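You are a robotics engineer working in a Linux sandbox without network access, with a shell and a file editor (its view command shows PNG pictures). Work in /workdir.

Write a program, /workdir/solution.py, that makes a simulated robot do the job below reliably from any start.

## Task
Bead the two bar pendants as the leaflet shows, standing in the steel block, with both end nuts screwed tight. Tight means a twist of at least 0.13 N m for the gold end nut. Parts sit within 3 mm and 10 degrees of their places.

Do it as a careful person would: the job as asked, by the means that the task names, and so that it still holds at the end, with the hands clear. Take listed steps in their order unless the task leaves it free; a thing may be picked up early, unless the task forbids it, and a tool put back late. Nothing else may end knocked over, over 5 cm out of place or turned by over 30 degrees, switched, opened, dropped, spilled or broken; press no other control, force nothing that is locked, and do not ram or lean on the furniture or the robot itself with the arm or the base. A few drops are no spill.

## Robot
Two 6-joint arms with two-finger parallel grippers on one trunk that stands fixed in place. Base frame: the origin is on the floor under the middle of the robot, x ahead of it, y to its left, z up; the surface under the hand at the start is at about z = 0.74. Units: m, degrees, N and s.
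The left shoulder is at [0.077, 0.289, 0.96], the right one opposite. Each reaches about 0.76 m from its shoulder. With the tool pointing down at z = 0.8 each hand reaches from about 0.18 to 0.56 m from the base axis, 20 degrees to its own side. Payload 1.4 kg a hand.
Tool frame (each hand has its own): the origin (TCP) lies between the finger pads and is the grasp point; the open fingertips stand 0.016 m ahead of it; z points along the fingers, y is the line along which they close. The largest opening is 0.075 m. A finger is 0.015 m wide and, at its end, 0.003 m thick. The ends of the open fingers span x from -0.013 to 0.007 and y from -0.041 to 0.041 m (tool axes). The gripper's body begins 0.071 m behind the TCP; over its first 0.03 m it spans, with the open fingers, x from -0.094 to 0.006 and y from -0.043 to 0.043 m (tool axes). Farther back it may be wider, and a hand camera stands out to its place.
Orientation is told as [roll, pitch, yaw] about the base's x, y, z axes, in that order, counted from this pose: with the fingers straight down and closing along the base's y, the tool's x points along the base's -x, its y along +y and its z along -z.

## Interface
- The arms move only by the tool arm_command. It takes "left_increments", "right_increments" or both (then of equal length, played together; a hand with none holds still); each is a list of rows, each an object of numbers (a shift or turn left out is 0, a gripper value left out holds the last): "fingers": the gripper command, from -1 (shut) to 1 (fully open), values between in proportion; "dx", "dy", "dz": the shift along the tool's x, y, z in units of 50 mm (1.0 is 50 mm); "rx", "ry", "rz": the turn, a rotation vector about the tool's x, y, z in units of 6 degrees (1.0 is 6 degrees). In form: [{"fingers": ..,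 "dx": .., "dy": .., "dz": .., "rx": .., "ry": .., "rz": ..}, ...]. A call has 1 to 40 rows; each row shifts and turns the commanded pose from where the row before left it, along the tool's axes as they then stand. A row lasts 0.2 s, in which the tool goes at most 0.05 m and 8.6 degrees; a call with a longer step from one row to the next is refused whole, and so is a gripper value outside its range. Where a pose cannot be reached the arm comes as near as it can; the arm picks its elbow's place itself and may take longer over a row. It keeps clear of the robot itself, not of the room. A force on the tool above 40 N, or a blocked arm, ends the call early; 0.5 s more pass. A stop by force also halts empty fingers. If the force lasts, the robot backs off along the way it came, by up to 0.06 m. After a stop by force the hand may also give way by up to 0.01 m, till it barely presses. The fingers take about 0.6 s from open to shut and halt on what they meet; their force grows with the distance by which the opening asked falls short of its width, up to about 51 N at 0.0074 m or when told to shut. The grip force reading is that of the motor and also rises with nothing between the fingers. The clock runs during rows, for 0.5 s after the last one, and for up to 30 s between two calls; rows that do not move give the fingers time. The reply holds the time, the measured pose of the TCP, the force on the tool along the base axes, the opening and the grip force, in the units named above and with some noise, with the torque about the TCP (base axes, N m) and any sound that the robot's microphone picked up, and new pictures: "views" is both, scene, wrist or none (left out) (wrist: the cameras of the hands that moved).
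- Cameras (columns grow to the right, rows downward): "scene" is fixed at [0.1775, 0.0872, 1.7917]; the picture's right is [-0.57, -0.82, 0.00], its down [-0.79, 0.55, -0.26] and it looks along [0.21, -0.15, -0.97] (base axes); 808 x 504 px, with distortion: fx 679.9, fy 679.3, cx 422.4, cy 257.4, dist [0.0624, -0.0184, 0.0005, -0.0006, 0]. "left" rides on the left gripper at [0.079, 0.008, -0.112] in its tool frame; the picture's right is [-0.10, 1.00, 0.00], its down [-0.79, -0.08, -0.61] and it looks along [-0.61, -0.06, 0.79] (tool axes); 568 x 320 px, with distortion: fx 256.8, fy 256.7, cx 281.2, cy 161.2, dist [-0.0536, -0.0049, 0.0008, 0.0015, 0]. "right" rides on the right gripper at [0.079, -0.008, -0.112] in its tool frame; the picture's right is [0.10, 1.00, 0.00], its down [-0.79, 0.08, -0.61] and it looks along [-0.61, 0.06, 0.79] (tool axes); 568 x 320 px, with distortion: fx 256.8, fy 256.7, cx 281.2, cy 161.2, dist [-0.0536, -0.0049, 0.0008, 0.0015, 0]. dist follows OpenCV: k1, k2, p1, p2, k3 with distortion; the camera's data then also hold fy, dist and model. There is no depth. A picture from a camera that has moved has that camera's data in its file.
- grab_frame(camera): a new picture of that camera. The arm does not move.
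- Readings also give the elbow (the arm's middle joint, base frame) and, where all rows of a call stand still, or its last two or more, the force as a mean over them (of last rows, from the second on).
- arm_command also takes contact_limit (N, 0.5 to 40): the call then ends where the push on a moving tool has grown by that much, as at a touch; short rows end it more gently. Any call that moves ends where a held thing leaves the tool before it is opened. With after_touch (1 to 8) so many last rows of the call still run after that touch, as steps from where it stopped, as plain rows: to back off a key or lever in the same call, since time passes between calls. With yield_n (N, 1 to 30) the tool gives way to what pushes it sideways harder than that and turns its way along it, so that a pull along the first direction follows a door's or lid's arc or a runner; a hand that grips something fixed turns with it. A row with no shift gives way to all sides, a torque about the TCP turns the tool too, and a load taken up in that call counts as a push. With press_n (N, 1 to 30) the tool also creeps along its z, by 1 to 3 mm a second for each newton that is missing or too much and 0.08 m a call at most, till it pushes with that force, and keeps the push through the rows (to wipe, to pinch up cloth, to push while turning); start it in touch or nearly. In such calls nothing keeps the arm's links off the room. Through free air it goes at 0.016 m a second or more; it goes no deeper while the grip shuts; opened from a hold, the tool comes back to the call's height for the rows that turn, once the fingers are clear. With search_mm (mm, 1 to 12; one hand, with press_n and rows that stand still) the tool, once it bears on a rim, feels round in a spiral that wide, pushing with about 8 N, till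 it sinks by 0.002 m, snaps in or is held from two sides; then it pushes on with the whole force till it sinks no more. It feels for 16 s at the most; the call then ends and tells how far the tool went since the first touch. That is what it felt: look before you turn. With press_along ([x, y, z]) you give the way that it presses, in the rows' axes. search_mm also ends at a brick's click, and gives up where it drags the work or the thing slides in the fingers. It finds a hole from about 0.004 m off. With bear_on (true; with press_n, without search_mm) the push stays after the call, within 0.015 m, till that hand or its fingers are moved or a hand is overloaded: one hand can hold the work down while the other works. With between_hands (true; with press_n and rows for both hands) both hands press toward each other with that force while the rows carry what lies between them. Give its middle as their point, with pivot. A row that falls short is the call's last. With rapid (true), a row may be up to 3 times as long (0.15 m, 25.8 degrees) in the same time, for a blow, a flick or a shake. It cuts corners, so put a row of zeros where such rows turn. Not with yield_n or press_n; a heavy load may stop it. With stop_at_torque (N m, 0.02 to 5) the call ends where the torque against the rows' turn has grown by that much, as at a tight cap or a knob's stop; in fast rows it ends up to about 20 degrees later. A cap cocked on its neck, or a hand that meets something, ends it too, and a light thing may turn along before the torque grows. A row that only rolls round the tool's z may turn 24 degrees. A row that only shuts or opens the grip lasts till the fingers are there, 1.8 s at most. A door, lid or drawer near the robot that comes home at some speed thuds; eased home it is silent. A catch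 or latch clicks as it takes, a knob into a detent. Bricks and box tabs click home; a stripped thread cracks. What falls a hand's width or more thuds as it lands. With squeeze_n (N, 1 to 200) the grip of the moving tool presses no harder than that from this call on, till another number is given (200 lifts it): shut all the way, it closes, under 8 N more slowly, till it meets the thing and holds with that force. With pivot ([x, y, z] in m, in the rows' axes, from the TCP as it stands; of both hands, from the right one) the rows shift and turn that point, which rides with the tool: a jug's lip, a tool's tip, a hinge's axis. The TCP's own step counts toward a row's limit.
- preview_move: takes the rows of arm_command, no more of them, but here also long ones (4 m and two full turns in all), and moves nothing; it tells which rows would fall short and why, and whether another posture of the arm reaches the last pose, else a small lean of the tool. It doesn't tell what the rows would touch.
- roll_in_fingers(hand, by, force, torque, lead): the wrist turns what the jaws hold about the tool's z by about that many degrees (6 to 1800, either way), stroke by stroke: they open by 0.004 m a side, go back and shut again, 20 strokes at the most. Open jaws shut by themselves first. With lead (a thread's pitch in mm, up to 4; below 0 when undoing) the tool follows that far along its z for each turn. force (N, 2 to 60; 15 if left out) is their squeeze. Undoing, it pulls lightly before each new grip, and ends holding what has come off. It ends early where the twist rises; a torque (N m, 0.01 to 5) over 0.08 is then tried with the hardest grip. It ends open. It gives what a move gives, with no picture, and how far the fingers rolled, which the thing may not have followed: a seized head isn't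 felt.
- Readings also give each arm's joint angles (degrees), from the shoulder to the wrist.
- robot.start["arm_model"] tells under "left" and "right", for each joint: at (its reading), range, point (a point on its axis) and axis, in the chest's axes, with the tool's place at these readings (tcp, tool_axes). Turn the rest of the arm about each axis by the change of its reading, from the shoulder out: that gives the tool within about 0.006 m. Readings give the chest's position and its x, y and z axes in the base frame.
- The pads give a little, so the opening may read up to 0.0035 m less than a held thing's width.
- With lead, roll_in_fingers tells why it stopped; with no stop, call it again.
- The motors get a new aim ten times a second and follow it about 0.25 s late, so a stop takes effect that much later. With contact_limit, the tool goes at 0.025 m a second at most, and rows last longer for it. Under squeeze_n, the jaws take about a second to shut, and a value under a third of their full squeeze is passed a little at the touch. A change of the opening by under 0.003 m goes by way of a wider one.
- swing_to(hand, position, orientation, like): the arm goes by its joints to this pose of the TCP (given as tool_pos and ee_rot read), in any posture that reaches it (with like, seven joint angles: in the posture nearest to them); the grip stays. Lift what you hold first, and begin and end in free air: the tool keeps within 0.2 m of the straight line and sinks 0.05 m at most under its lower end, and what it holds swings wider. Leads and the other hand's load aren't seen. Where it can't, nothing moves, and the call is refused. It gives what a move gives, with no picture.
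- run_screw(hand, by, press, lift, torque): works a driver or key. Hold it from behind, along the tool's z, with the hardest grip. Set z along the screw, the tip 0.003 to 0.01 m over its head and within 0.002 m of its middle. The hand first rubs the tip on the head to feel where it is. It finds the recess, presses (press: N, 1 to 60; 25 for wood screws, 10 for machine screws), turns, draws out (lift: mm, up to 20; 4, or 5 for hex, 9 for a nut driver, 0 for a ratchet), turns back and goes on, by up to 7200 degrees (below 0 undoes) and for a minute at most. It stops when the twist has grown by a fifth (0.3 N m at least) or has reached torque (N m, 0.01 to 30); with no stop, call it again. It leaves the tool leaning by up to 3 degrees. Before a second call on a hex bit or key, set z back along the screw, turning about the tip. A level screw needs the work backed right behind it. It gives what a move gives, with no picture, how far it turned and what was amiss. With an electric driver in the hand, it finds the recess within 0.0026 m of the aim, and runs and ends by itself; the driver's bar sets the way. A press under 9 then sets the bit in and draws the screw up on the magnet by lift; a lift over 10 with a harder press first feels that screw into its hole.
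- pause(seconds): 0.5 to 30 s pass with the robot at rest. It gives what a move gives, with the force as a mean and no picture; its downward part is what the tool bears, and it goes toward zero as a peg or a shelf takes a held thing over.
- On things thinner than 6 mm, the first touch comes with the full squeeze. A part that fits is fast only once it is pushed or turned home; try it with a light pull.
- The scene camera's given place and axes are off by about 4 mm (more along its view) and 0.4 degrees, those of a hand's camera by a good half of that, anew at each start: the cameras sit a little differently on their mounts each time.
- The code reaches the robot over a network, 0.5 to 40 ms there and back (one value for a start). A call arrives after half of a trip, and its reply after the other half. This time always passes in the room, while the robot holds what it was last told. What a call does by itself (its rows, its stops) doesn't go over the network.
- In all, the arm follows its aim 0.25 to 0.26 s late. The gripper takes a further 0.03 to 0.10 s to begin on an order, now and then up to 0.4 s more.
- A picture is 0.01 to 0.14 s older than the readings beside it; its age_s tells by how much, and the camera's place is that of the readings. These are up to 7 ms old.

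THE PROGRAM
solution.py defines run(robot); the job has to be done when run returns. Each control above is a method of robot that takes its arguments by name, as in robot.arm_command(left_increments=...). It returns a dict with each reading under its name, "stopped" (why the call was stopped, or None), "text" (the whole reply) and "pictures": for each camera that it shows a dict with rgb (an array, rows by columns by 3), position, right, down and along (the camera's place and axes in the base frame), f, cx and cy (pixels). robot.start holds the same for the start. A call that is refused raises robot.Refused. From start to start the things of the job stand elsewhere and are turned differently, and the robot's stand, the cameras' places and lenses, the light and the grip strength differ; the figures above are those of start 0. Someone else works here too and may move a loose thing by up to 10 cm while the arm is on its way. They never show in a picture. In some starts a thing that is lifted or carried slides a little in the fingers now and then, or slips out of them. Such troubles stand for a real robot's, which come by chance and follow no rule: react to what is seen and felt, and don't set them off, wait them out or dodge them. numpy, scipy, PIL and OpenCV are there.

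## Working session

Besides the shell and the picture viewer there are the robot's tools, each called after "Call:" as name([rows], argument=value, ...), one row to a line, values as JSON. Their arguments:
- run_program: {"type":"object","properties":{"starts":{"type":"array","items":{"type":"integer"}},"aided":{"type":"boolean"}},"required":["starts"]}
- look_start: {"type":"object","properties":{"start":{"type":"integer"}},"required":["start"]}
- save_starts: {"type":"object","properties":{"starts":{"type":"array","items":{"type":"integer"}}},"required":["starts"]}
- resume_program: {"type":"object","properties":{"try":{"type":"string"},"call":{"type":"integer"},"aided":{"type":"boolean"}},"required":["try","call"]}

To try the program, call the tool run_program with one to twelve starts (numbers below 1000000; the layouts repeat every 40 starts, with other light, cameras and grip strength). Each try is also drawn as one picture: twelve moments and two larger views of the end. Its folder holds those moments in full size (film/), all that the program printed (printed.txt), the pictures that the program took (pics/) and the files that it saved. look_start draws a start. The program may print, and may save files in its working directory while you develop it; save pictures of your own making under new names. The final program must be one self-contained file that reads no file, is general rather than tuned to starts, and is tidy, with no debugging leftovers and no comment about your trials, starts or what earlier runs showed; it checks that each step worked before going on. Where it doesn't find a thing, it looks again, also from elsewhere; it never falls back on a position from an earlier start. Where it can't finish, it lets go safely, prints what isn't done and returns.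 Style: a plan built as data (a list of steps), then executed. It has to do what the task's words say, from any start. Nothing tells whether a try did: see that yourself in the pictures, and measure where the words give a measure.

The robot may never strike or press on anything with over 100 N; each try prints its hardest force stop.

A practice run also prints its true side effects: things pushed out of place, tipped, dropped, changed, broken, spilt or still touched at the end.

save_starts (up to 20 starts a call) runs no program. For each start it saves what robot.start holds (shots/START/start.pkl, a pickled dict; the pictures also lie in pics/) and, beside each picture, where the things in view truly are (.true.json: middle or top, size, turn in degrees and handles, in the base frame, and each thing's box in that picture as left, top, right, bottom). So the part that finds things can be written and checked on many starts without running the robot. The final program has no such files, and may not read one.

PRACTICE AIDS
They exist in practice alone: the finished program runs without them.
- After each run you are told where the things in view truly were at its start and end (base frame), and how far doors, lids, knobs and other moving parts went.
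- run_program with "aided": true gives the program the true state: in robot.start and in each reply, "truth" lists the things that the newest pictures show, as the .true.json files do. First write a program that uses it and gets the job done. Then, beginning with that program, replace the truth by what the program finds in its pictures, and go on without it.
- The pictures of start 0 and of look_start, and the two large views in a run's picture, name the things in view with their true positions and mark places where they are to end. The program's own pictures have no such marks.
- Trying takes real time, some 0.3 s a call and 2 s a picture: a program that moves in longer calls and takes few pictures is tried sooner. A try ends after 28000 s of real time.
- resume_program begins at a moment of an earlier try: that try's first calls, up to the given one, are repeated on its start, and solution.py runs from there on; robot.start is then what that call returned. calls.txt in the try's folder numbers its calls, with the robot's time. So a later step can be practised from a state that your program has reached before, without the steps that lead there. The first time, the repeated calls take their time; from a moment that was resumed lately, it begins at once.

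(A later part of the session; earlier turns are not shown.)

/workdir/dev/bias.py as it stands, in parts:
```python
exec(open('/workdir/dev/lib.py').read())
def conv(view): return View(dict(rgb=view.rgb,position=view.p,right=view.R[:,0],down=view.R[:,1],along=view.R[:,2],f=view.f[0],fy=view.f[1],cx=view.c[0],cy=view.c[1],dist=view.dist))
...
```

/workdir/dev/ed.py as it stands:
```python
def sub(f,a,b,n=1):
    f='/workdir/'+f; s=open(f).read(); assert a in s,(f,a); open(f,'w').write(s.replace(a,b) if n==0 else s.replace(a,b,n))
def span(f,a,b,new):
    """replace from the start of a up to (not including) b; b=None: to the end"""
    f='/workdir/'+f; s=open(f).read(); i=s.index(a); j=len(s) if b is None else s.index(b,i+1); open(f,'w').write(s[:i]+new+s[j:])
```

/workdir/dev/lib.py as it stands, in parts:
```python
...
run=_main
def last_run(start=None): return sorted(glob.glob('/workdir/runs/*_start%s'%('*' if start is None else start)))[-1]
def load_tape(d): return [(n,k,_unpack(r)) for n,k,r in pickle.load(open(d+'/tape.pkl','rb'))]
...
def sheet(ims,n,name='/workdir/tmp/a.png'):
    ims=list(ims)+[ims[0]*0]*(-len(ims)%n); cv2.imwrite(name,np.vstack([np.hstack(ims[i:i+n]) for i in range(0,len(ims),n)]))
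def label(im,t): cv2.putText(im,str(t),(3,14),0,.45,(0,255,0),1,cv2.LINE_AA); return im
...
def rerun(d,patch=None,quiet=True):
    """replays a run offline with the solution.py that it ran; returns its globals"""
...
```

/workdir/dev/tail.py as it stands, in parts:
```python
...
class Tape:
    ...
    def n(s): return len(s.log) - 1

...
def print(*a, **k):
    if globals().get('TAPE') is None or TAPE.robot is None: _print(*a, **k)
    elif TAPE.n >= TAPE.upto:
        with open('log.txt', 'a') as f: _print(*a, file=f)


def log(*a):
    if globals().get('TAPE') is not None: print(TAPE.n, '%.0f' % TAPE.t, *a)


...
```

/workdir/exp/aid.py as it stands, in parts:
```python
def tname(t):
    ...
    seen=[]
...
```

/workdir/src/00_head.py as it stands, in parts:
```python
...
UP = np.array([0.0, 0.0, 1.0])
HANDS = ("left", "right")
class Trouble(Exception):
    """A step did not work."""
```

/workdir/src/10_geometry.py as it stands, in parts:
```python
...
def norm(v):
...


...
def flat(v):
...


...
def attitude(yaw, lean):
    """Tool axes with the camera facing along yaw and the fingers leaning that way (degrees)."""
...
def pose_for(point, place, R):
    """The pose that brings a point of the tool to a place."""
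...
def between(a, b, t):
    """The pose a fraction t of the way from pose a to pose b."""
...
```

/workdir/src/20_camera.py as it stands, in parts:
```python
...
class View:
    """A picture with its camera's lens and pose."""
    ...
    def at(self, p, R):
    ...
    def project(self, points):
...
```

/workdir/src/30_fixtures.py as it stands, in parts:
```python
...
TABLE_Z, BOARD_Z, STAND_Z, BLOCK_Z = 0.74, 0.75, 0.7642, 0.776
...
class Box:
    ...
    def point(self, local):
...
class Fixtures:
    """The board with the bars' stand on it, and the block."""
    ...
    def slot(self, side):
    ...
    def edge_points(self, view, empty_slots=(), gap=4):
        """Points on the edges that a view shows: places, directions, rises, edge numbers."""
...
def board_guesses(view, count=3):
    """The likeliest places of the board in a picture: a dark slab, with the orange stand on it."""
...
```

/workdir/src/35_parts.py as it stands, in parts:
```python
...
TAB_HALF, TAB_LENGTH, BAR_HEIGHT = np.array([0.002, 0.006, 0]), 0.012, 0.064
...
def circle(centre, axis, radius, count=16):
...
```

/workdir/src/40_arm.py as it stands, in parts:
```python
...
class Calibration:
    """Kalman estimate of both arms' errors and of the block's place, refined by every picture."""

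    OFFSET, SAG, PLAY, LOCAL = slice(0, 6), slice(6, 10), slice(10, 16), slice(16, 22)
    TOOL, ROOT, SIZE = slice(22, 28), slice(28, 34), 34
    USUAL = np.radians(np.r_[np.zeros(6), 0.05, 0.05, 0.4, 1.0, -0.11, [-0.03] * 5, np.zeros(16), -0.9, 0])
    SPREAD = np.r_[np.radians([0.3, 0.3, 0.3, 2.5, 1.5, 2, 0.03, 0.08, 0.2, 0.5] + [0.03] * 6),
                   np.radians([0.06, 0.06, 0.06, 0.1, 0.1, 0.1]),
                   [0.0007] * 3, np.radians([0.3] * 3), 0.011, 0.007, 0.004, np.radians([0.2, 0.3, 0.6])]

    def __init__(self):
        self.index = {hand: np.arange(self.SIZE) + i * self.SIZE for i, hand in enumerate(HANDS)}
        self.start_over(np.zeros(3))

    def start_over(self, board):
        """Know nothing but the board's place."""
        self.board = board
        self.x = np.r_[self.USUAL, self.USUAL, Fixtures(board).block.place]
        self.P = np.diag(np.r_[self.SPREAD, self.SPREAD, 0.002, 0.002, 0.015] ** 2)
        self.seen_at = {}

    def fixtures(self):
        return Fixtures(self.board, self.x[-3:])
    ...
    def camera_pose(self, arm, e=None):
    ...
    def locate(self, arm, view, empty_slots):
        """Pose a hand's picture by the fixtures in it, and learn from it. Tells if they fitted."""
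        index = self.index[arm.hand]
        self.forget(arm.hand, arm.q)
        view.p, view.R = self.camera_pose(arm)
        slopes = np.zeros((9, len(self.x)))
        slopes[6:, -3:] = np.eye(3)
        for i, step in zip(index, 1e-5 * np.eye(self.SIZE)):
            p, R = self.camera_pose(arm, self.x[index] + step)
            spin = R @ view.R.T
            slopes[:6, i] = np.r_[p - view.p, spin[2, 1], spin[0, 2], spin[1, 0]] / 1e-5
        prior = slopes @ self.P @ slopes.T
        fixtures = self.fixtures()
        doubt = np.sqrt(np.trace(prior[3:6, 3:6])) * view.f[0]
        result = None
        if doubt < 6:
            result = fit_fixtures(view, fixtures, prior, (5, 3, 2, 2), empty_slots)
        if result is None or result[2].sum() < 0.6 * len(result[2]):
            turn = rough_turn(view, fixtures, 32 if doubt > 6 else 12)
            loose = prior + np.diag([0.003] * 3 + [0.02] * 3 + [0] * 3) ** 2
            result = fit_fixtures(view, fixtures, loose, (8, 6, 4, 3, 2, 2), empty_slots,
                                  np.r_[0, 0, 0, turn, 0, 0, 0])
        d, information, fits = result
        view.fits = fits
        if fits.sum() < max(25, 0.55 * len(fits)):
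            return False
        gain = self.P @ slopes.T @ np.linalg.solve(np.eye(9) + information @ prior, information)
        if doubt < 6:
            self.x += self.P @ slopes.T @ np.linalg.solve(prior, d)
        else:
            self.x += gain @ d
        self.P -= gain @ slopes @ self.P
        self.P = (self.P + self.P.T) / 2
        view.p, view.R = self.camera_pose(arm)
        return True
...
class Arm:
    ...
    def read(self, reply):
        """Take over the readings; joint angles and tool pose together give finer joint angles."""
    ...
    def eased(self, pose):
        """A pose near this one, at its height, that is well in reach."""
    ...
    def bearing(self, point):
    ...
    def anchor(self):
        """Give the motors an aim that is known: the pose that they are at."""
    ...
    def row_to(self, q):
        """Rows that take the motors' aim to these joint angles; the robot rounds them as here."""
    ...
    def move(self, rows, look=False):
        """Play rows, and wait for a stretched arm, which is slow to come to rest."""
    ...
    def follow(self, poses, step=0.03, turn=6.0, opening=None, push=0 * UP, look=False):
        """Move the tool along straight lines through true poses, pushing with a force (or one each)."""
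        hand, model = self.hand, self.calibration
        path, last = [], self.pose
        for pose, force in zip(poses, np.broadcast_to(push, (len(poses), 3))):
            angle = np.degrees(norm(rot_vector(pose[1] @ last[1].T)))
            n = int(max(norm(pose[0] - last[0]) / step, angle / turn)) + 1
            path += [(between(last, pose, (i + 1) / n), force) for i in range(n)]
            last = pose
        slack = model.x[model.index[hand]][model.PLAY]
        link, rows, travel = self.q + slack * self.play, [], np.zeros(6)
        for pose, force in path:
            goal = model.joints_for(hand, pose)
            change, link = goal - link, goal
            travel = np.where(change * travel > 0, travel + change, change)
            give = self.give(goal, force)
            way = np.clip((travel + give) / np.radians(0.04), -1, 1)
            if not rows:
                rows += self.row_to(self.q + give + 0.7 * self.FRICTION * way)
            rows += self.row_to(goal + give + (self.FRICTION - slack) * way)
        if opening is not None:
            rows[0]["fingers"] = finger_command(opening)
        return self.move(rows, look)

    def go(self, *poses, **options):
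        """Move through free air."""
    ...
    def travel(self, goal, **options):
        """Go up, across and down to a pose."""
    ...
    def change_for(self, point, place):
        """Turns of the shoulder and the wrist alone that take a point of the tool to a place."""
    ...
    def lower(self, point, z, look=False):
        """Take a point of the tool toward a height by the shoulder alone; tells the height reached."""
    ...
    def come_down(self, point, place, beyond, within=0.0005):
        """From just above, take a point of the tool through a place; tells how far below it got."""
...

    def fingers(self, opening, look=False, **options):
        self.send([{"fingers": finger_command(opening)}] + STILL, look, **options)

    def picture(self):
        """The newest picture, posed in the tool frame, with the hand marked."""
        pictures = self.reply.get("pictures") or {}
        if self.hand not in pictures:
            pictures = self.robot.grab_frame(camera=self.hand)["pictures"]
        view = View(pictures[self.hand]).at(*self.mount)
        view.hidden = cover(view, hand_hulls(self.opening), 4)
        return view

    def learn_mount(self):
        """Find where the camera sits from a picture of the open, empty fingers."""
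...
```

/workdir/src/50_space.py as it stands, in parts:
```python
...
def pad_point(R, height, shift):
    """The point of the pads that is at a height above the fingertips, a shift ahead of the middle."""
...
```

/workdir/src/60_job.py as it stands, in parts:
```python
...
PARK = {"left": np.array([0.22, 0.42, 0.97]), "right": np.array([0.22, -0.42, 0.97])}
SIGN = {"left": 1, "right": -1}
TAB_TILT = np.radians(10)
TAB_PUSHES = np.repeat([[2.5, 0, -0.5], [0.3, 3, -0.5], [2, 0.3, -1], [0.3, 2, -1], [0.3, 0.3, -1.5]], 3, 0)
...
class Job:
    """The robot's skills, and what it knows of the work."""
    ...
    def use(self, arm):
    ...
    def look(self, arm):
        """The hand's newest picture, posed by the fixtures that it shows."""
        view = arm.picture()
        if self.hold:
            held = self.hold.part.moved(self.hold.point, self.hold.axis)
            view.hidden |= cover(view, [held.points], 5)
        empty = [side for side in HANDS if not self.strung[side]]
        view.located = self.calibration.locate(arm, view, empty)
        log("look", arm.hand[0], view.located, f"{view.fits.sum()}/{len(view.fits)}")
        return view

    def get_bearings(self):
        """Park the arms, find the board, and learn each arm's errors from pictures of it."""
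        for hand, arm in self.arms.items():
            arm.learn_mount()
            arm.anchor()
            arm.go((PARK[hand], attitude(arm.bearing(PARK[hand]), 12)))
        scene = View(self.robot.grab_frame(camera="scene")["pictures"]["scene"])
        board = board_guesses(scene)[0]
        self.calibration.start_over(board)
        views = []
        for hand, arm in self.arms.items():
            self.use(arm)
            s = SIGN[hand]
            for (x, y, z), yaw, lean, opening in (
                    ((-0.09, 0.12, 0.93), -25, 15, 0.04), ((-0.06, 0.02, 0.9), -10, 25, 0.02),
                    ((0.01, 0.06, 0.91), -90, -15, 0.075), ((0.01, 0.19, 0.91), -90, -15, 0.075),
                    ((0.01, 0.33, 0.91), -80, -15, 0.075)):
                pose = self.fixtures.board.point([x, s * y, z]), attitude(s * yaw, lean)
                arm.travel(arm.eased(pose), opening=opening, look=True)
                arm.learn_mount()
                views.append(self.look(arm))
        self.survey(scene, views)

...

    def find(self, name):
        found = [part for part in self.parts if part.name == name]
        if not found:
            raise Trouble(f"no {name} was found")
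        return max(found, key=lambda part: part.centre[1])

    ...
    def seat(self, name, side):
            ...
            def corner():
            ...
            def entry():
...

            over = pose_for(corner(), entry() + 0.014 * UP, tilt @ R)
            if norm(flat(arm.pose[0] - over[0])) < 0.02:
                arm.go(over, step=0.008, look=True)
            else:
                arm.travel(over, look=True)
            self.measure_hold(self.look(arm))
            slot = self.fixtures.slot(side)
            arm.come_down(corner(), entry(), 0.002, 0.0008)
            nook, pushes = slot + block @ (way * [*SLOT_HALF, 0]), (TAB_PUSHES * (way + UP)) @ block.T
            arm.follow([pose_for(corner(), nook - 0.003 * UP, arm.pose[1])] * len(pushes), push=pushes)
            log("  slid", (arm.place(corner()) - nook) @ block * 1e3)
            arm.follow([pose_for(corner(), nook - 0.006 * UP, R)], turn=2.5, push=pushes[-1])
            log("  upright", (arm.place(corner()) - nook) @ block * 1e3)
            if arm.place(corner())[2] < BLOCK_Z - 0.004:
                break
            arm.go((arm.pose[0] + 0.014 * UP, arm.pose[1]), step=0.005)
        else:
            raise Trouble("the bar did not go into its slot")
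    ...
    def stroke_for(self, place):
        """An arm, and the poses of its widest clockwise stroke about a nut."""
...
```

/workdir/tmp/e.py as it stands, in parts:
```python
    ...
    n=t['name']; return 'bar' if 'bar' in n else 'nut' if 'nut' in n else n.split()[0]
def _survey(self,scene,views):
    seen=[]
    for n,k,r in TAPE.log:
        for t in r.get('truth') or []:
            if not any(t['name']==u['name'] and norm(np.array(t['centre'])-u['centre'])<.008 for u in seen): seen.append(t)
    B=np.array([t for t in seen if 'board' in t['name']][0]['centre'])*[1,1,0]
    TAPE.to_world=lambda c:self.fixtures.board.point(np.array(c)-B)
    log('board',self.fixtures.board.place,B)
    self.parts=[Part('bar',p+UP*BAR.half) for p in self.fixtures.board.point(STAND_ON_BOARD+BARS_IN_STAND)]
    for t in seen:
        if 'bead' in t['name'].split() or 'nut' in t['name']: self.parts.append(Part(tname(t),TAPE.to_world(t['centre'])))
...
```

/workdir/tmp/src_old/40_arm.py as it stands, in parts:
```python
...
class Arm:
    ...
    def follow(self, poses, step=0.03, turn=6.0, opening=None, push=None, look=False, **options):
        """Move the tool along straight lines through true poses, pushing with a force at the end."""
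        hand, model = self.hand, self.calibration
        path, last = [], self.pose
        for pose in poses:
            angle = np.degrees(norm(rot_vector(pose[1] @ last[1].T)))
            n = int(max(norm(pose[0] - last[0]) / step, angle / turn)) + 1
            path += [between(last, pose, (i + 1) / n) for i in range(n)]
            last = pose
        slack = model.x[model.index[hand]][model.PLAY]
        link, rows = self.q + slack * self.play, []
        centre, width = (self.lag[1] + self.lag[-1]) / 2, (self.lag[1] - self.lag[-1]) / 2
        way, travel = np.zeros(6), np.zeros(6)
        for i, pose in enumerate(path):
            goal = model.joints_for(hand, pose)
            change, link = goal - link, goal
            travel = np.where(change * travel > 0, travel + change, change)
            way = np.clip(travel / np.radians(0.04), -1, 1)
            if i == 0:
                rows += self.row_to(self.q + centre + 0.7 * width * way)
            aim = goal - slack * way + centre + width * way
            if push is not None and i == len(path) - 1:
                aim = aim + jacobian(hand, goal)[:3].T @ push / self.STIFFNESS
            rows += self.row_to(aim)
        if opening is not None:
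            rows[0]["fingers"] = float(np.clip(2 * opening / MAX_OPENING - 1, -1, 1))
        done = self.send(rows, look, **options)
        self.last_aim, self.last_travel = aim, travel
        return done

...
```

View /workdir/tmp/a.png

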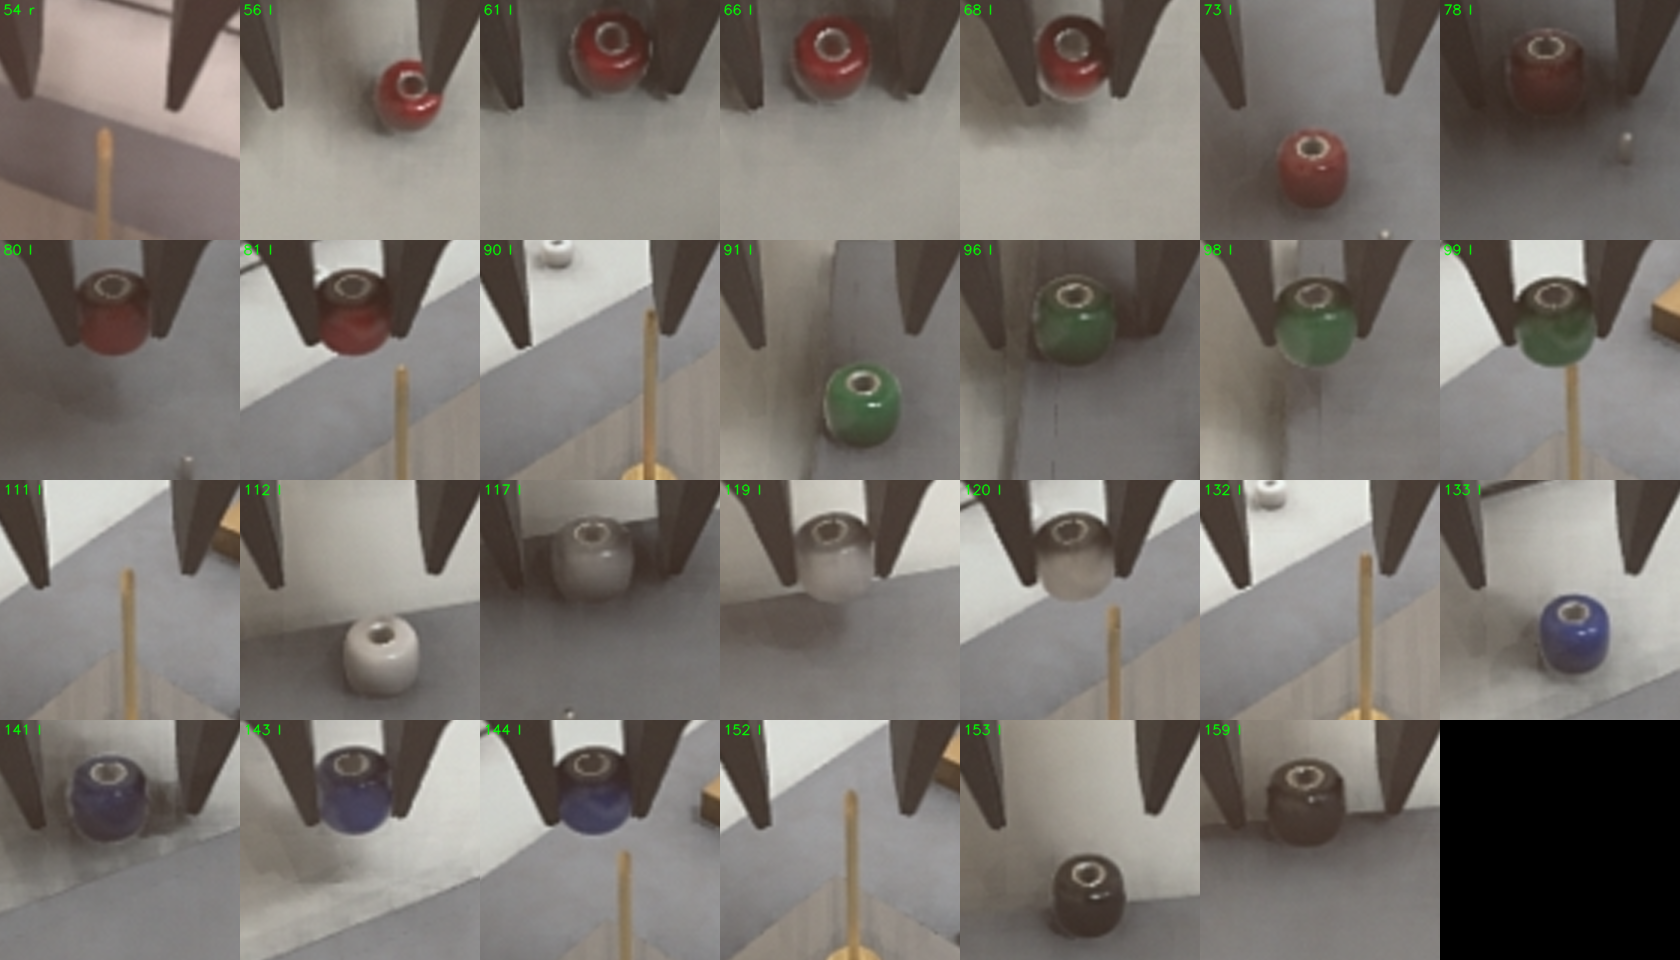

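```bash
cd /workdir; grep "look\|board" runs/024_start42/log.txt | head -36 | cut -d' ' -f1,4- | tr '\n' ';'; echo; grep "look\|board" runs/024_start46/log.txt | head -20 | cut -d' ' -f1,4- | tr '\n' ';'; cat > dev/fits.py <<'EOF'
"""fits.py run n n n...: the fixtures' edges as located by that run, drawn on its pictures"""
exec(open('/workdir/dev/lib.py').read())
d=sorted(glob.glob('/workdir/runs/'+sys.argv[1]+'*'))[-1]; N=[int(x) for x in sys.argv[2:]]; ims=[]
def patch(G):
    J=G['Job']; l0=J.look
    def look(self,arm):
        v=l0(self,arm); n=G['TAPE'].n
        if n in N:
            pts=self.fixtures.edge_points(v,[s for s in HANDS if not self.strung[s]])[0]; im=np.ascontiguousarray(v.rgb[...,::-1])
            for u in v.project(pts): cv2.circle(im,(int(u[0]*4),int(u[1]*4)),2,(0,255,0),-1,cv2.LINE_AA,2)
            ims.append(label(im[::-1,::-1].copy(),f'{n} {v.located} {v.fits.sum()}/{len(v.fits)}'))
        if n>=max(N): raise Exception('done')
        return v
    J.look=look
rerun(d,patch); sheet(ims,3)
EOF
python3 dev/fits.py 024_start42 6 7 8 9 10 81
```

```text
6 l True 231/356;7 l True 239/362;8 l True 116/171;9 l True 80/122;10 l True 66/116;12 r True 257/379;13 r True 265/391;14 r True 182/184;15 r True 147/190;16 r True 135/155;16 [0.36 0.05 0.  ] [0.38 0.   0.  ];17 r True 318/410;22 r True 346/421;24 r True 342/413;25 r True 219/270;36 r True 208/258;37 r True 273/319;42 r True 251/305;44 r True 286/310;45 r True 370/389;54 r True 269/342;56 l True 188/220;61 l True 169/211;66 l True 177/217;68 l True 201/230;73 l True 220/306;78 l True 201/276;80 l True 214/312;81 l True 198/330;90 l True 218/359;91 l True 65/98;96 l True 74/102;98 l True 66/90;99 l True 189/254;111 l True 161/264;112 l True 115/149;
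6 l True 330/340;9 l True 355/359;12 l True 176/188;15 l True 132/163;16 l True 83/119;18 r True 373/377;19 r True 389/395;22 r True 229/246;23 r True 174/203;24 r True 143/165;24 [ 0.47 -0.12  0.  ] [ 0.47 -0.1   0.  ];25 r True 376/392;30 r True 359/379;32 r True 372/381;33 r True 381/389;41 r True 372/381;48 r True 397/406;55 r True 385/392;62 r True 362/372;72 r True 395/406;  end: Exception('done')
```

View /workdir/tmp/a.png

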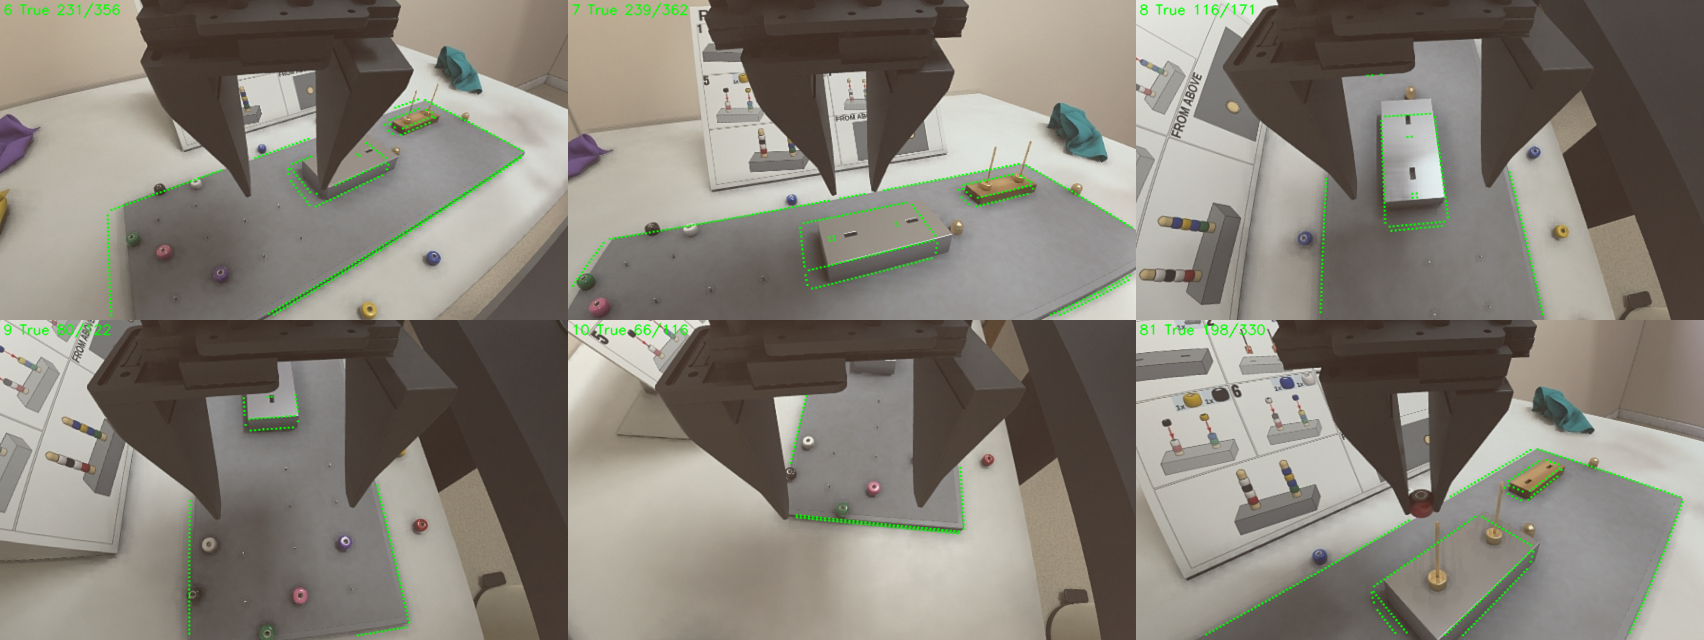

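```bash
cd /workdir; grep -h " board " runs/02[34]_*/log.txt | cut -d' ' -f3-; cat > tmp/t.py <<'EOF'
exec(open('/workdir/dev/lib.py').read())
T=load_tape('/workdir/runs/024_start42'); v=View([r for n,k,r in T if n=='grab_frame'][0]['pictures']['scene'])
im=np.ascontiguousarray(v.rgb[...,::-1]); G=board_guesses(v); print(G)
for g,c in zip(G[:2]+[np.array([.375,0,0])],((0,255,0),(0,0,255),(255,0,0))):
    for u in v.project(Fixtures(g).edge_points(v)[0]): cv2.circle(im,(int(u[0]*4),int(u[1]*4)),2,c,-1,cv2.LINE_AA,2)
cv2.imwrite('tmp/a.png',im)
EOF
python3 tmp/t.py
```

```text
board [0.36 0.05 0.  ] [0.38 0.   0.  ]
board [ 0.37 -0.06  0.  ] [ 0.38 -0.05  0.  ]
board [ 0.47 -0.12  0.  ] [ 0.47 -0.1   0.  ]
board [ 0.47 -0.17  0.  ] [ 0.47 -0.15  0.  ]
board [0.36 0.05 0.  ] [0.38 0.   0.  ]
board [ 0.37 -0.06  0.  ] [ 0.38 -0.05  0.  ]
board [ 0.47 -0.12  0.  ] [ 0.47 -0.1   0.  ]
[array([0.36, 0.05, 0.  ]), array([ 0.36, -0.01,  0.  ]), array([ 0.36, -0.07,  0.  ])]
```

View /workdir/tmp/a.png

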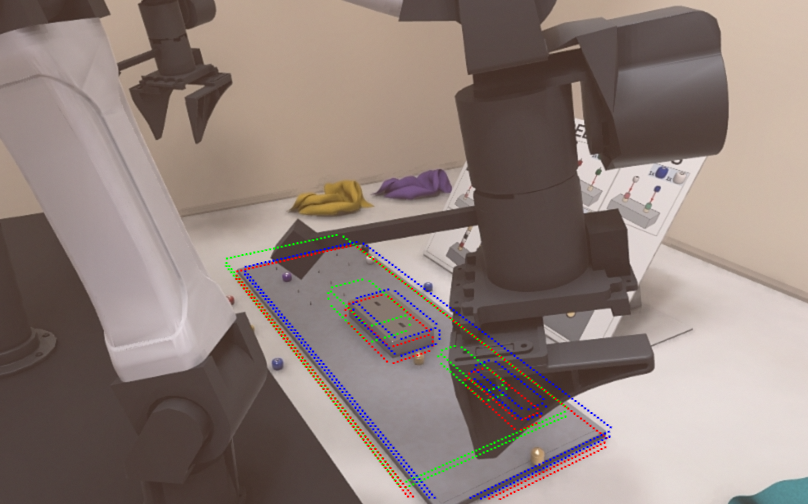

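```bash
cd /workdir; cat > tmp/t.py <<'EOF'
exec(open('/workdir/dev/lib.py').read())
for i in range(40):
    s=pickle.load(open(f'shots/{i}/start.pkl','rb')); p=s['pictures']['scene']; print(i,np.array(p['position']),round(p['f']),p['rgb'].shape[1],end=' | ' if i%3!=2 else '\n')
print()
for d in sorted(glob.glob('runs/016_*')+glob.glob('runs/020_*')):
    p=pickle.load(open(d+'/tape.pkl','rb'))[0][2]['pictures']['scene']; print(d[-2:],np.array(p['position']),round(p['f']),end=' | ')
s=pickle.load(open('shots/2/start.pkl','rb')); print([ (k,s[k]) for k in s if 'tool_pos' in k or 'ee_rot' in k])
ims=[cv2.resize(pickle.load(open(f'shots/{i}/start.pkl','rb'))['pictures']['scene']['rgb'][...,::-1],(300,187),interpolation=cv2.INTER_AREA) for i in range(25)]
sheet([label(np.ascontiguousarray(im),i) for i,im in enumerate(ims)],5)
EOF
python3 tmp/t.py
```

```text
0 [0.18 0.09 1.79] 680 808 | 1 [ 0.21 -0.14  1.82] 690 808 | 2 [ 0.06 -0.71  1.2 ] 629 808
3 [0.22 0.17 1.82] 677 808 | 4 [ 0.1  -0.71  1.33] 646 808 | 5 [ 0.04 -0.77  1.19] 690 808
6 [ 0.16 -0.88  1.14] 684 808 | 7 [ 0.1  -0.04  1.78] 690 808 | 8 [ 0.21 -0.27  1.74] 631 808
9 [ 0.23 -0.7   1.5 ] 689 808 | 10 [ 0.39 -0.85  1.38] 660 808 | 11 [-0.12 -0.61  1.35] 690 808
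12 [-0.11 -0.74  1.17] 690 808 | 13 [ 0.12 -0.87  1.22] 680 808 | 14 [ 0.06 -0.05  1.75] 690 808
15 [ 0.25 -0.62  1.61] 690 808 | 16 [ 0.01 -0.03  1.48] 353 808 | 17 [ 0.02 -0.79  1.12] 690 808
18 [ 0.14 -0.76  1.25] 675 808 | 19 [ 0.06 -0.48  1.64] 690 808 | 20 [ 0.13 -0.65  1.44] 690 808
21 [ 0.07 -0.7   1.24] 690 808 | 22 [ 0.23 -0.89  1.18] 640 808 | 23 [-0.07 -0.87  1.1 ] 690 808
24 [ 0.2  -0.79  1.21] 690 808 | 25 [ 0.09 -0.32  1.74] 690 808 | 26 [ 0.34 -0.64  1.59] 690 808
27 [0.03 0.01 1.71] 690 808 | 28 [ 0.   -0.37  1.61] 690 808 | 29 [ 0.19 -0.83  1.33] 690 808
30 [ 0.17 -0.12  1.8 ] 690 808 | 31 [ 0.16 -0.13  1.76] 690 808 | 32 [ 0.29 -0.42  1.73] 690 808
33 [ 0.11 -0.74  1.13] 690 808 | 34 [0.02 0.01 1.49] 337 808 | 35 [0.01 0.02 1.48] 319 808
36 [ 0.1  -0.43  1.63] 690 808 | 37 [-0.12 -0.84  1.13] 690 808 | 38 [ 0.12 -0.66  1.37] 690 808
39 [ 0.14 -0.22  1.74] 638 808 | 
40 [0.16 0.06 1.79] 688 | 41 [ 0.2  -0.25  1.8 ] 690 | 42 [ 0.01 -0.69  1.21] 644 | 44 [ 0.06 -0.75  1.22] 690 | 46 [ 0.15 -0.88  1.14] 686 | 53 [ 0.17 -0.92  1.13] 678 | 41 [ 0.2  -0.25  1.8 ] 690 | 43 [ 0.38 -0.74  1.47] 661 | 59 [ 0.22 -0.62  1.63] 690 | [('left_tool_pos', [0.3408, 0.2015, 0.9738]), ('left_ee_rot', [0.3, -0.3, -0.2]), ('right_tool_pos', [0.2661, -0.0777, 1.0129]), ('right_ee_rot', [0.6, -1.2, 0.1])]
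```

View /workdir/tmp/a.png

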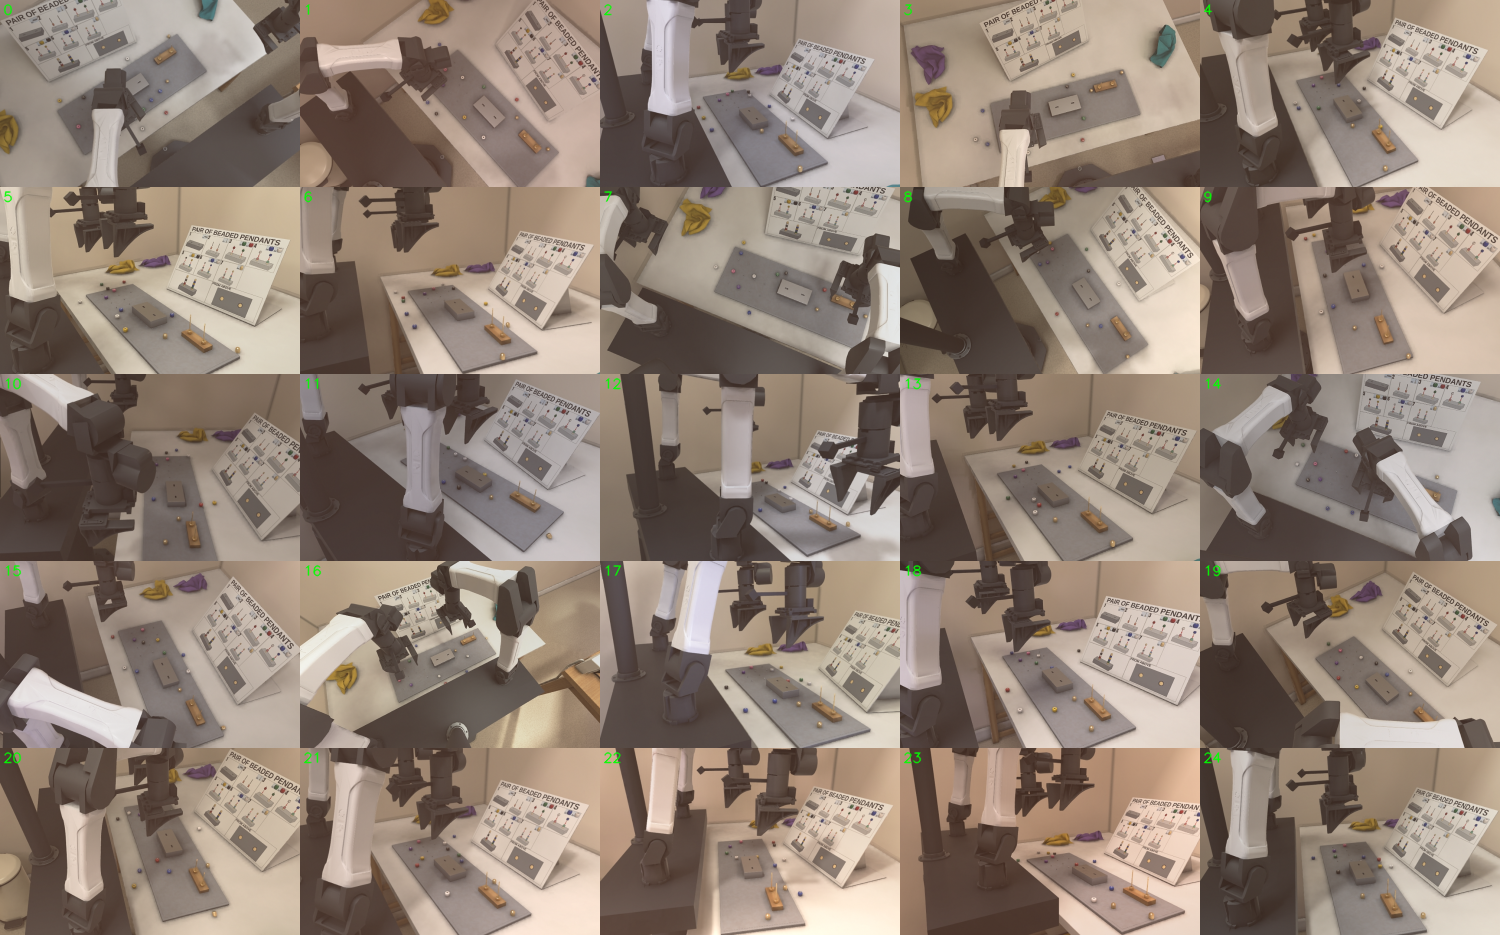

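```bash
cd /workdir; sed -n '/tighten nut right/,$p' runs/024_start42/log.txt | cut -c1-220; sed -n '/cap nut right/,/tighten/p' runs/024_start42/log.txt | grep -v "line up" | cut -c1-110
```

```text
399 746 ===== tighten nut right
400 750 look r True 236/297
402 754 stroke 0 24 10 12.3 [-0.55  0.27 -3.14]
403 760    turned [-0.11  0.33 -0.17 -0.45 -0.19 -0.78] [-3.12 -5.92 -4.06] [0.03, 0.02, 0.06] [([0.386, -0.034, 0.802], -94.0, 2), ([0.387, -0.033, 0.843], -28.0, 2), ([0.385, 0.0, 0.763], -90.0, 0)]
406 768 stroke 1 24 10 12.6 [ 0.48  0.17 -1.08]
407 774    turned [-0.08  0.96 -0.62 -0.38 -0.12 -0.59] [-3.18 -6.54 -1.24] [0.02, -0.03, 0.05] [([0.385, -0.034, 0.802], -95.0, 1), ([0.386, -0.034, 0.843], 153.0, 1), ([0.385, 0.0, 0.763], -90.0, 0)]
410 782 stroke 2 24 10 12.7 [-0.64 -0.04 -0.75]
411 788    turned [-0.14  0.41 -0.24 -0.77 -0.03 -0.68] [-2.71 -6.15 -0.93] [-0.02, 0.02, 0.06] [([0.385, -0.034, 0.802], -95.0, 1), ([0.386, -0.033, 0.842], -26.0, 1), ([0.385, 0.0, 0.763], -90.0, 0)]
414 796 stroke 3 24 10 12.3 [ 0.35 -0.93 -0.48]
415 802    turned [-0.2   0.4  -0.1  -1.02 -0.11 -0.6 ] [-3.41 -5.64 -0.43] [0.02, 0.02, 0.04] [([0.385, -0.034, 0.802], -94.0, 1), ([0.386, -0.034, 0.842], 154.0, 1), ([0.385, 0.0, 0.763], -90.0, 0)]
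418 811 stroke 4 24 10 12.6 [-0.07 -1.47 -0.35]
419 816    turned [-0.14  0.44 -0.16 -1.   -0.12 -0.62] [-3.23 -6.14 -0.33] [0.0, 0.02, 0.06] [([0.386, -0.034, 0.802], -94.0, 1), ([0.386, -0.034, 0.842], -25.0, 1), ([0.385, 0.0, 0.763], -90.0, 0)]
422 826 stroke 5 24 10 12.4 [ 1.04 -1.15 -0.99]
423 831    turned [-0.05  0.39 -0.25 -0.84 -0.32 -0.51] [-3.17 -6.09 -1.19] [-0.03, 0.02, 0.02] [([0.386, -0.034, 0.802], -94.0, 1), ([0.387, -0.034, 0.842], 155.0, 1), ([0.385, 0.0, 0.763], -90.0, 0)]
426 840 stroke 6 24 10 12.5 [-0.26 -1.55  0.29]
427 846    turned [-0.05  0.62 -0.44 -0.67 -0.34 -0.8 ] [-3.22 -6.01 -0.31] [0.02, 0.02, 0.02] [([0.385, -0.034, 0.802], -94.0, 1), ([0.386, -0.034, 0.841], -25.0, 1), ([0.385, 0.0, 0.763], -90.0, 0)]
430 855 stroke 7 24 10 12.4 [ 0.54 -0.82 -0.65]
431 860    turned [-0.1   0.5  -0.34 -0.77 -0.12 -0.42] [-2.94 -6.2  -0.8 ] [0.0, -0.01, 0.04] [([0.386, -0.034, 0.802], -94.0, 1), ([0.387, -0.034, 0.841], 155.0, 1), ([0.385, 0.0, 0.763], -90.0, 0)]
434 870 stroke 8 24 10 12.6 [ 0.7  -0.59 -0.84]
435 875    turned [-0.16  0.62 -0.66 -0.48 -0.14 -0.59] [-3.49 -6.12 -1.2 ] [0.03, -0.03, 0.03] [([0.385, -0.034, 0.802], -94.0, 1), ([0.386, -0.034, 0.841], -25.0, 1), ([0.385, 0.0, 0.763], -90.0, 0)]
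438 884 stroke 9 24 10 12.3 [ 0.47 -0.03 -0.88]
439 890    turned [ 0.03  0.66 -0.65 -0.39 -0.24 -0.91] [-2.58 -6.77 -0.92] [-0.03, -0.01, 0.03] [([0.386, -0.034, 0.802], -94.0, 1), ([0.387, -0.034, 0.84], 155.0, 1), ([0.385, 0.0, 0.763], -90.0, 0)]
442 898 stroke 10 24 14 12.1 [-0.07 -0.66 -0.2 ]
443 904    turned [-0.06  0.34 -0.01 -1.07 -0.23 -0.46] [-2.77 -6.06 -0.46] [-0.03, 0.01, 0.02] [([0.386, -0.034, 0.802], -94.0, 1), ([0.386, -0.034, 0.84], -25.0, 1), ([0.385, 0.0, 0.763], -90.0, 0)]
446 912 stroke 11 24 14 12.6 [ 1.15 -1.17 -0.09]
447 918    turned [-0.24  0.99 -1.13  0.03 -0.1  -1.1 ] [-3.09 -5.29 -0.52] [-0.03, -0.01, 0.08] [([0.385, -0.034, 0.802], -97.0, 1), ([0.386, -0.034, 0.84], 156.0, 1), ([0.385, 0.0, 0.763], -90.0, 0)]
450 926 stroke 12 24 18 12.4 [ 0.12 -1.03 -1.29]
451 932    turned [-0.09  0.83 -0.98 -0.1  -0.2  -0.9 ] [-2.59 -5.75 -0.97] [0.02, 0.02, 0.03] [([0.385, -0.034, 0.802], -96.0, 2), ([0.385, -0.033, 0.84], 146.0, 1), ([0.385, 0.0, 0.763], -90.0, 0)]
375 710 ===== cap nut right
375 710 grip nut [ 0.37 -0.26  0.76] right [ 8. 21.] [ 1.    0.   10.93] True
377 718 look r True 203/249
377 718 sighted nut [ 0.97 -0.16  0.  ] 0.78 [ 370.97 -257.16  758.  ]
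381 722     down [-0.15 -1.14 -1.36] [ 0.18  1.26 -0.05  0.11 -0.09 -0.01]
381 722 touch 1.4
382 723 look r True 177/247
382 723 sighted nut [0.2  0.05 0.  ] 0.67 [ 371.17 -257.11  758.  ]
382 723 off [0.33 0.33 0.85]
383 725 shut 12.4
384 727 look r True 212/240
384 727 hold [ 0.01 -0.01 11.25] [-0.7   0.    0.26] 0.52
385 731 look r True 202/253
385 731 hold [ 0.25 -0.01 11.16] [ 0.23  0.   -0.09] 0.55
385 731 rod [0.84 0.04 0.  ] 0.58
385 731   over [ 0.87 -0.69 10.47]
391 737     down [ 0.35  0.68 -0.56] [-0.08  1.24 -0.01  0.2   0.07  0.04]
392 738 look r True 213/251
392 738 hold [ 0.25 -0.01 11.16] [ 0.  0. -0.] 0.54
392 738 rod [ 0.74 -1.08  0.  ] 0.67
392 738   over [4.6  0.2  8.38]
395 742     down [-1.95  0.02 -4.45] [-0.1   0.73 -0.08  0.17 -0.04  0.08]
396 743 capped [-0.3  -0.45  4.07]
399 746 look r True 211/255
399 746 ===== tighten nut right
```

```bash
cd /workdir
cat > tmp/t.py <<'EOF'
exec(open('/workdir/dev/ed.py').read())
f='src/40_arm.py'
sub(f,'0.011, 0.007, 0.004, np.radians([0.2, 0.3, 0.6])]','[0.004] * 3, np.radians([0.2, 0.3, 0.6])]')
sub(f,'''        self.seen_at = {}

''','''        for axis in (0, 1):
            both = [index[self.ROOT][axis] for index in self.index.values()]
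            self.P[np.ix_(both, both)] += 0.015 ** 2
        self.seen_at = {}

''')
sub(f,'Tells if they fitted."""','Tells what share fitted."""')
sub(f,'''        view.fits = fits
        if fits.sum() < max(25, 0.55 * len(fits)):
            return False
''','''        view.fits = fits
        if fits.sum() < max(25, (0.55 if doubt < 6 else 0.72) * len(fits)):
            return 0.0
''')
sub(f,'''        view.p, view.R = self.camera_pose(arm)
        return True
''','''        view.p, view.R = self.camera_pose(arm)
        return fits.mean()
''')
sub(f,'''    def fingers(self''','''    def push_about(self, point, place, forces):
        """With the shoulder bearing down toward a place, push with one force after another."""
        goal, rows = self.q + self.change_for(point, place), []
        for force in forces:
            give = self.give(goal, force) * [1, 0, 0, 1, 1, 1]
            rows += self.row_to(goal + give + self.SHOULDER * (self.give(goal, force * UP) + self.FRICTION))
        self.move(rows)

    def fingers(self''')
f='src/60_job.py'
sub(f,'arm.follow([pose_for(corner(), nook - 0.003 * UP, arm.pose[1])] * len(pushes), push=pushes)','arm.push_about(corner(), nook - 0.002 * UP, pushes)')
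sub(f,'''            arm.come_down(corner(), entry(), 0.002, 0.0008)
''','''            if arm.come_down(corner(), entry(), 0.003, 0.0008) < 0:
                arm.lower(corner(), BLOCK_Z - 0.003)
''')
sub('src/40_arm.py','''        for pose, force in zip(poses, np.broadcast_to(push, (len(poses), 3))):
            angle''','''        for pose in poses:
            angle''')
sub('src/40_arm.py','path += [(between(last, pose, (i + 1) / n), force) for i in range(n)]','path += [between(last, pose, (i + 1) / n) for i in range(n)]')
sub('src/40_arm.py','        for pose, force in path:\n','        for pose in path:\n')
sub('src/40_arm.py','''            give = self.give(goal, force)
            way''','''            give = self.give(goal, push)
            way''')
sub('src/40_arm.py','pushing with a force (or one each)."""','pushing with a force."""')
span(f,'    def get_bearings(self)','    def find(self','''    def overview(self, arm, number):
        """Take a hand to one of the places from which it sees much of the table."""
        (x, y, z), yaw, lean, opening = OVERVIEWS[number]
        side = SIGN[arm.hand]
        pose = self.fixtures.board.point([x, side * y, z]), attitude(side * yaw, lean)
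        self.use(arm).travel(arm.eased(pose), opening=opening, look=True)
        arm.learn_mount()

    def find_board(self):
        """Of the places where the board seems to be, take the one that best fits a hand's picture."""
        guesses = board_guesses(View(self.robot.start["pictures"]["scene"]))
        for number, arm in product((0, 1), self.arms.values()):
            self.calibration.start_over(guesses[0])
            self.overview(arm, number)
            view = arm.picture()
            trials = guesses + board_guesses(view.at(*self.calibration.camera_pose(arm)), 2)
            shares = []
            for board in trials:
                self.calibration.start_over(board)
                shares.append(self.calibration.locate(arm, view, HANDS))
            log("board", np.array(trials).ravel(), np.array(shares))
            if max(shares) > 0:
                self.calibration.start_over(next(b for b, s in zip(trials, shares) if s > max(shares) - 0.03))
                self.calibration.locate(arm, view, HANDS)
                return
        raise Trouble("the board was not found")

    def get_bearings(self):
        """Park the arms, find the board, and learn each arm's errors from pictures of it."""
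        for hand, arm in self.arms.items():
            arm.learn_mount()
            arm.anchor()
            arm.go((PARK[hand], attitude(arm.bearing(PARK[hand]), 12)))
        self.find_board()
        views = []
        for arm, number in product(self.arms.values(), range(len(OVERVIEWS))):
            self.overview(arm, number)
            views.append(self.look(arm))
        self.survey(views)

    def survey(self, views):
        raise NotImplementedError

''')
sub(f,'TAB_TILT =','''OVERVIEWS = [((-0.09, 0.12, 0.93), -25, 15, 0.04), ((-0.06, 0.02, 0.9), -10, 25, 0.02),
             ((0.01, 0.06, 0.91), -90, -15, 0.075), ((0.01, 0.19, 0.91), -90, -15, 0.02),
             ((0.01, 0.33, 0.91), -80, -15, 0.075)]
TAB_TILT =''')
sub(f,'log("look", arm.hand[0], view.located,','log("look", arm.hand[0], view.located > 0,')
sub('exp/aid.py','def _survey(self,scene,views)','def _survey(self,views)')
EOF
python3 tmp/t.py; cat > tmp/t.py <<'EOF'
exec(open('/workdir/dev/lib.py').read())
L=pickle.load(open('dev/layouts.pkl','rb')); E=[]
for i in range(40):
    s=pickle.load(open(f'shots/{i}/start.pkl','rb')); b=[t for t in L[i] if 'board' in t['name']][0]['centre']
    g=board_guesses(View(s['pictures']['scene'])); E.append([norm(x[:2]-b[:2])*1e3 for x in g])
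E=np.array(E); print(E[:,0].round(), (E.argmin(1)!=0).sum())
EOF
python3 tmp/t.py
cat > exp/t1.py <<'EOF'
def _t(self,place):
    return [(t["centre"], t["yaw"], t["tilt"]) for t in TAPE.truth if ("nut" in t["name"] or "block" in t["name"] or "bar" in t["name"]) and norm(flat(TAPE.to_world(t["centre"]) - place)) < (0.04 if "block" in t["name"] else 0.02)]
def _tighten(self, name, side):
    place = self.fixtures.slot(side) + (BAR_HEIGHT + 0.001) * UP
    arm, poses = self.stroke_for(place)
    self.use(arm)
    p, R = poses[0]; point = pad_point(R, 0.0065, 0)
    arm.travel((p + 0.025 * UP, R), opening=0.025, look=True)
    self.look(arm)
    arm.go(poses[0], step=0.006)
    n=int(2300 / (7.8 * (len(poses)-1)))+1
    for stroke in range(n):
        arm.fingers(0, squeeze_n=10)
        log("stroke", stroke, len(poses), round(arm.opening * 1e3, 1), (arm.place(point) - place) * 1e3)
        arm.follow(poses[1:], turn=8.4, push=-UP * (1.0 if stroke < 2 else 0.0), look=stroke%4==0 or stroke>n-4)
        log("   turned", np.degrees(arm.lag), (arm.place(point) - place) * 1e3, _t(self,place))
        arm.fingers(0.024)
        arm.go(*poses[-2::-1], turn=8.4)
    m=len(poses)//2
    for squeeze in (18,26,34,42,50,200,200):
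        arm.go(*poses[1:m-4],turn=8.4) if squeeze==18 else None
        arm.fingers(0,squeeze_n=squeeze); log('SQUEEZE',squeeze,arm.reply[arm.hand+'_grip_force'],round(arm.opening*1e3,1))
        for a,b in ((m-4,m-1),(m-1,m+2),(m+2,m+5)):
            arm.follow(poses[a:b],turn=4.2,look=b==m+5)
            log("   turned", np.degrees(arm.lag), (arm.place(point) - place) * 1e3, arm.reply[arm.hand + "_moment"],arm.reply[arm.hand + "_force"],_t(self,place) if b==m+5 else '', 'crack' in arm.reply['text'])
        arm.fingers(0.024); arm.go(*poses[m+3:m-6:-1],turn=8.4)
    arm.go((arm.pose[0] + 0.03 * UP, arm.pose[1]), step=0.01)
PLAN=[(Job.seat,'bar','left'),(Job.cap,'nut','left'),(_tighten,'nut','left')]
EOF
cat exp/aid.py exp/t1.py > tmp/e.py; python3 dev/build.py tmp/e.py
```

```text
[ 4. 14. 13. 12. 12. 22. 11. 14. 11. 10. 14.  7. 17. 12.  5. 12.  5.  7.  8.  5. 21.  7. 14. 19.  4.  8.  6. 22. 13.  4. 17.  8.  5.  8. 20. 13.  4. 17. 12. 12.] 1
```

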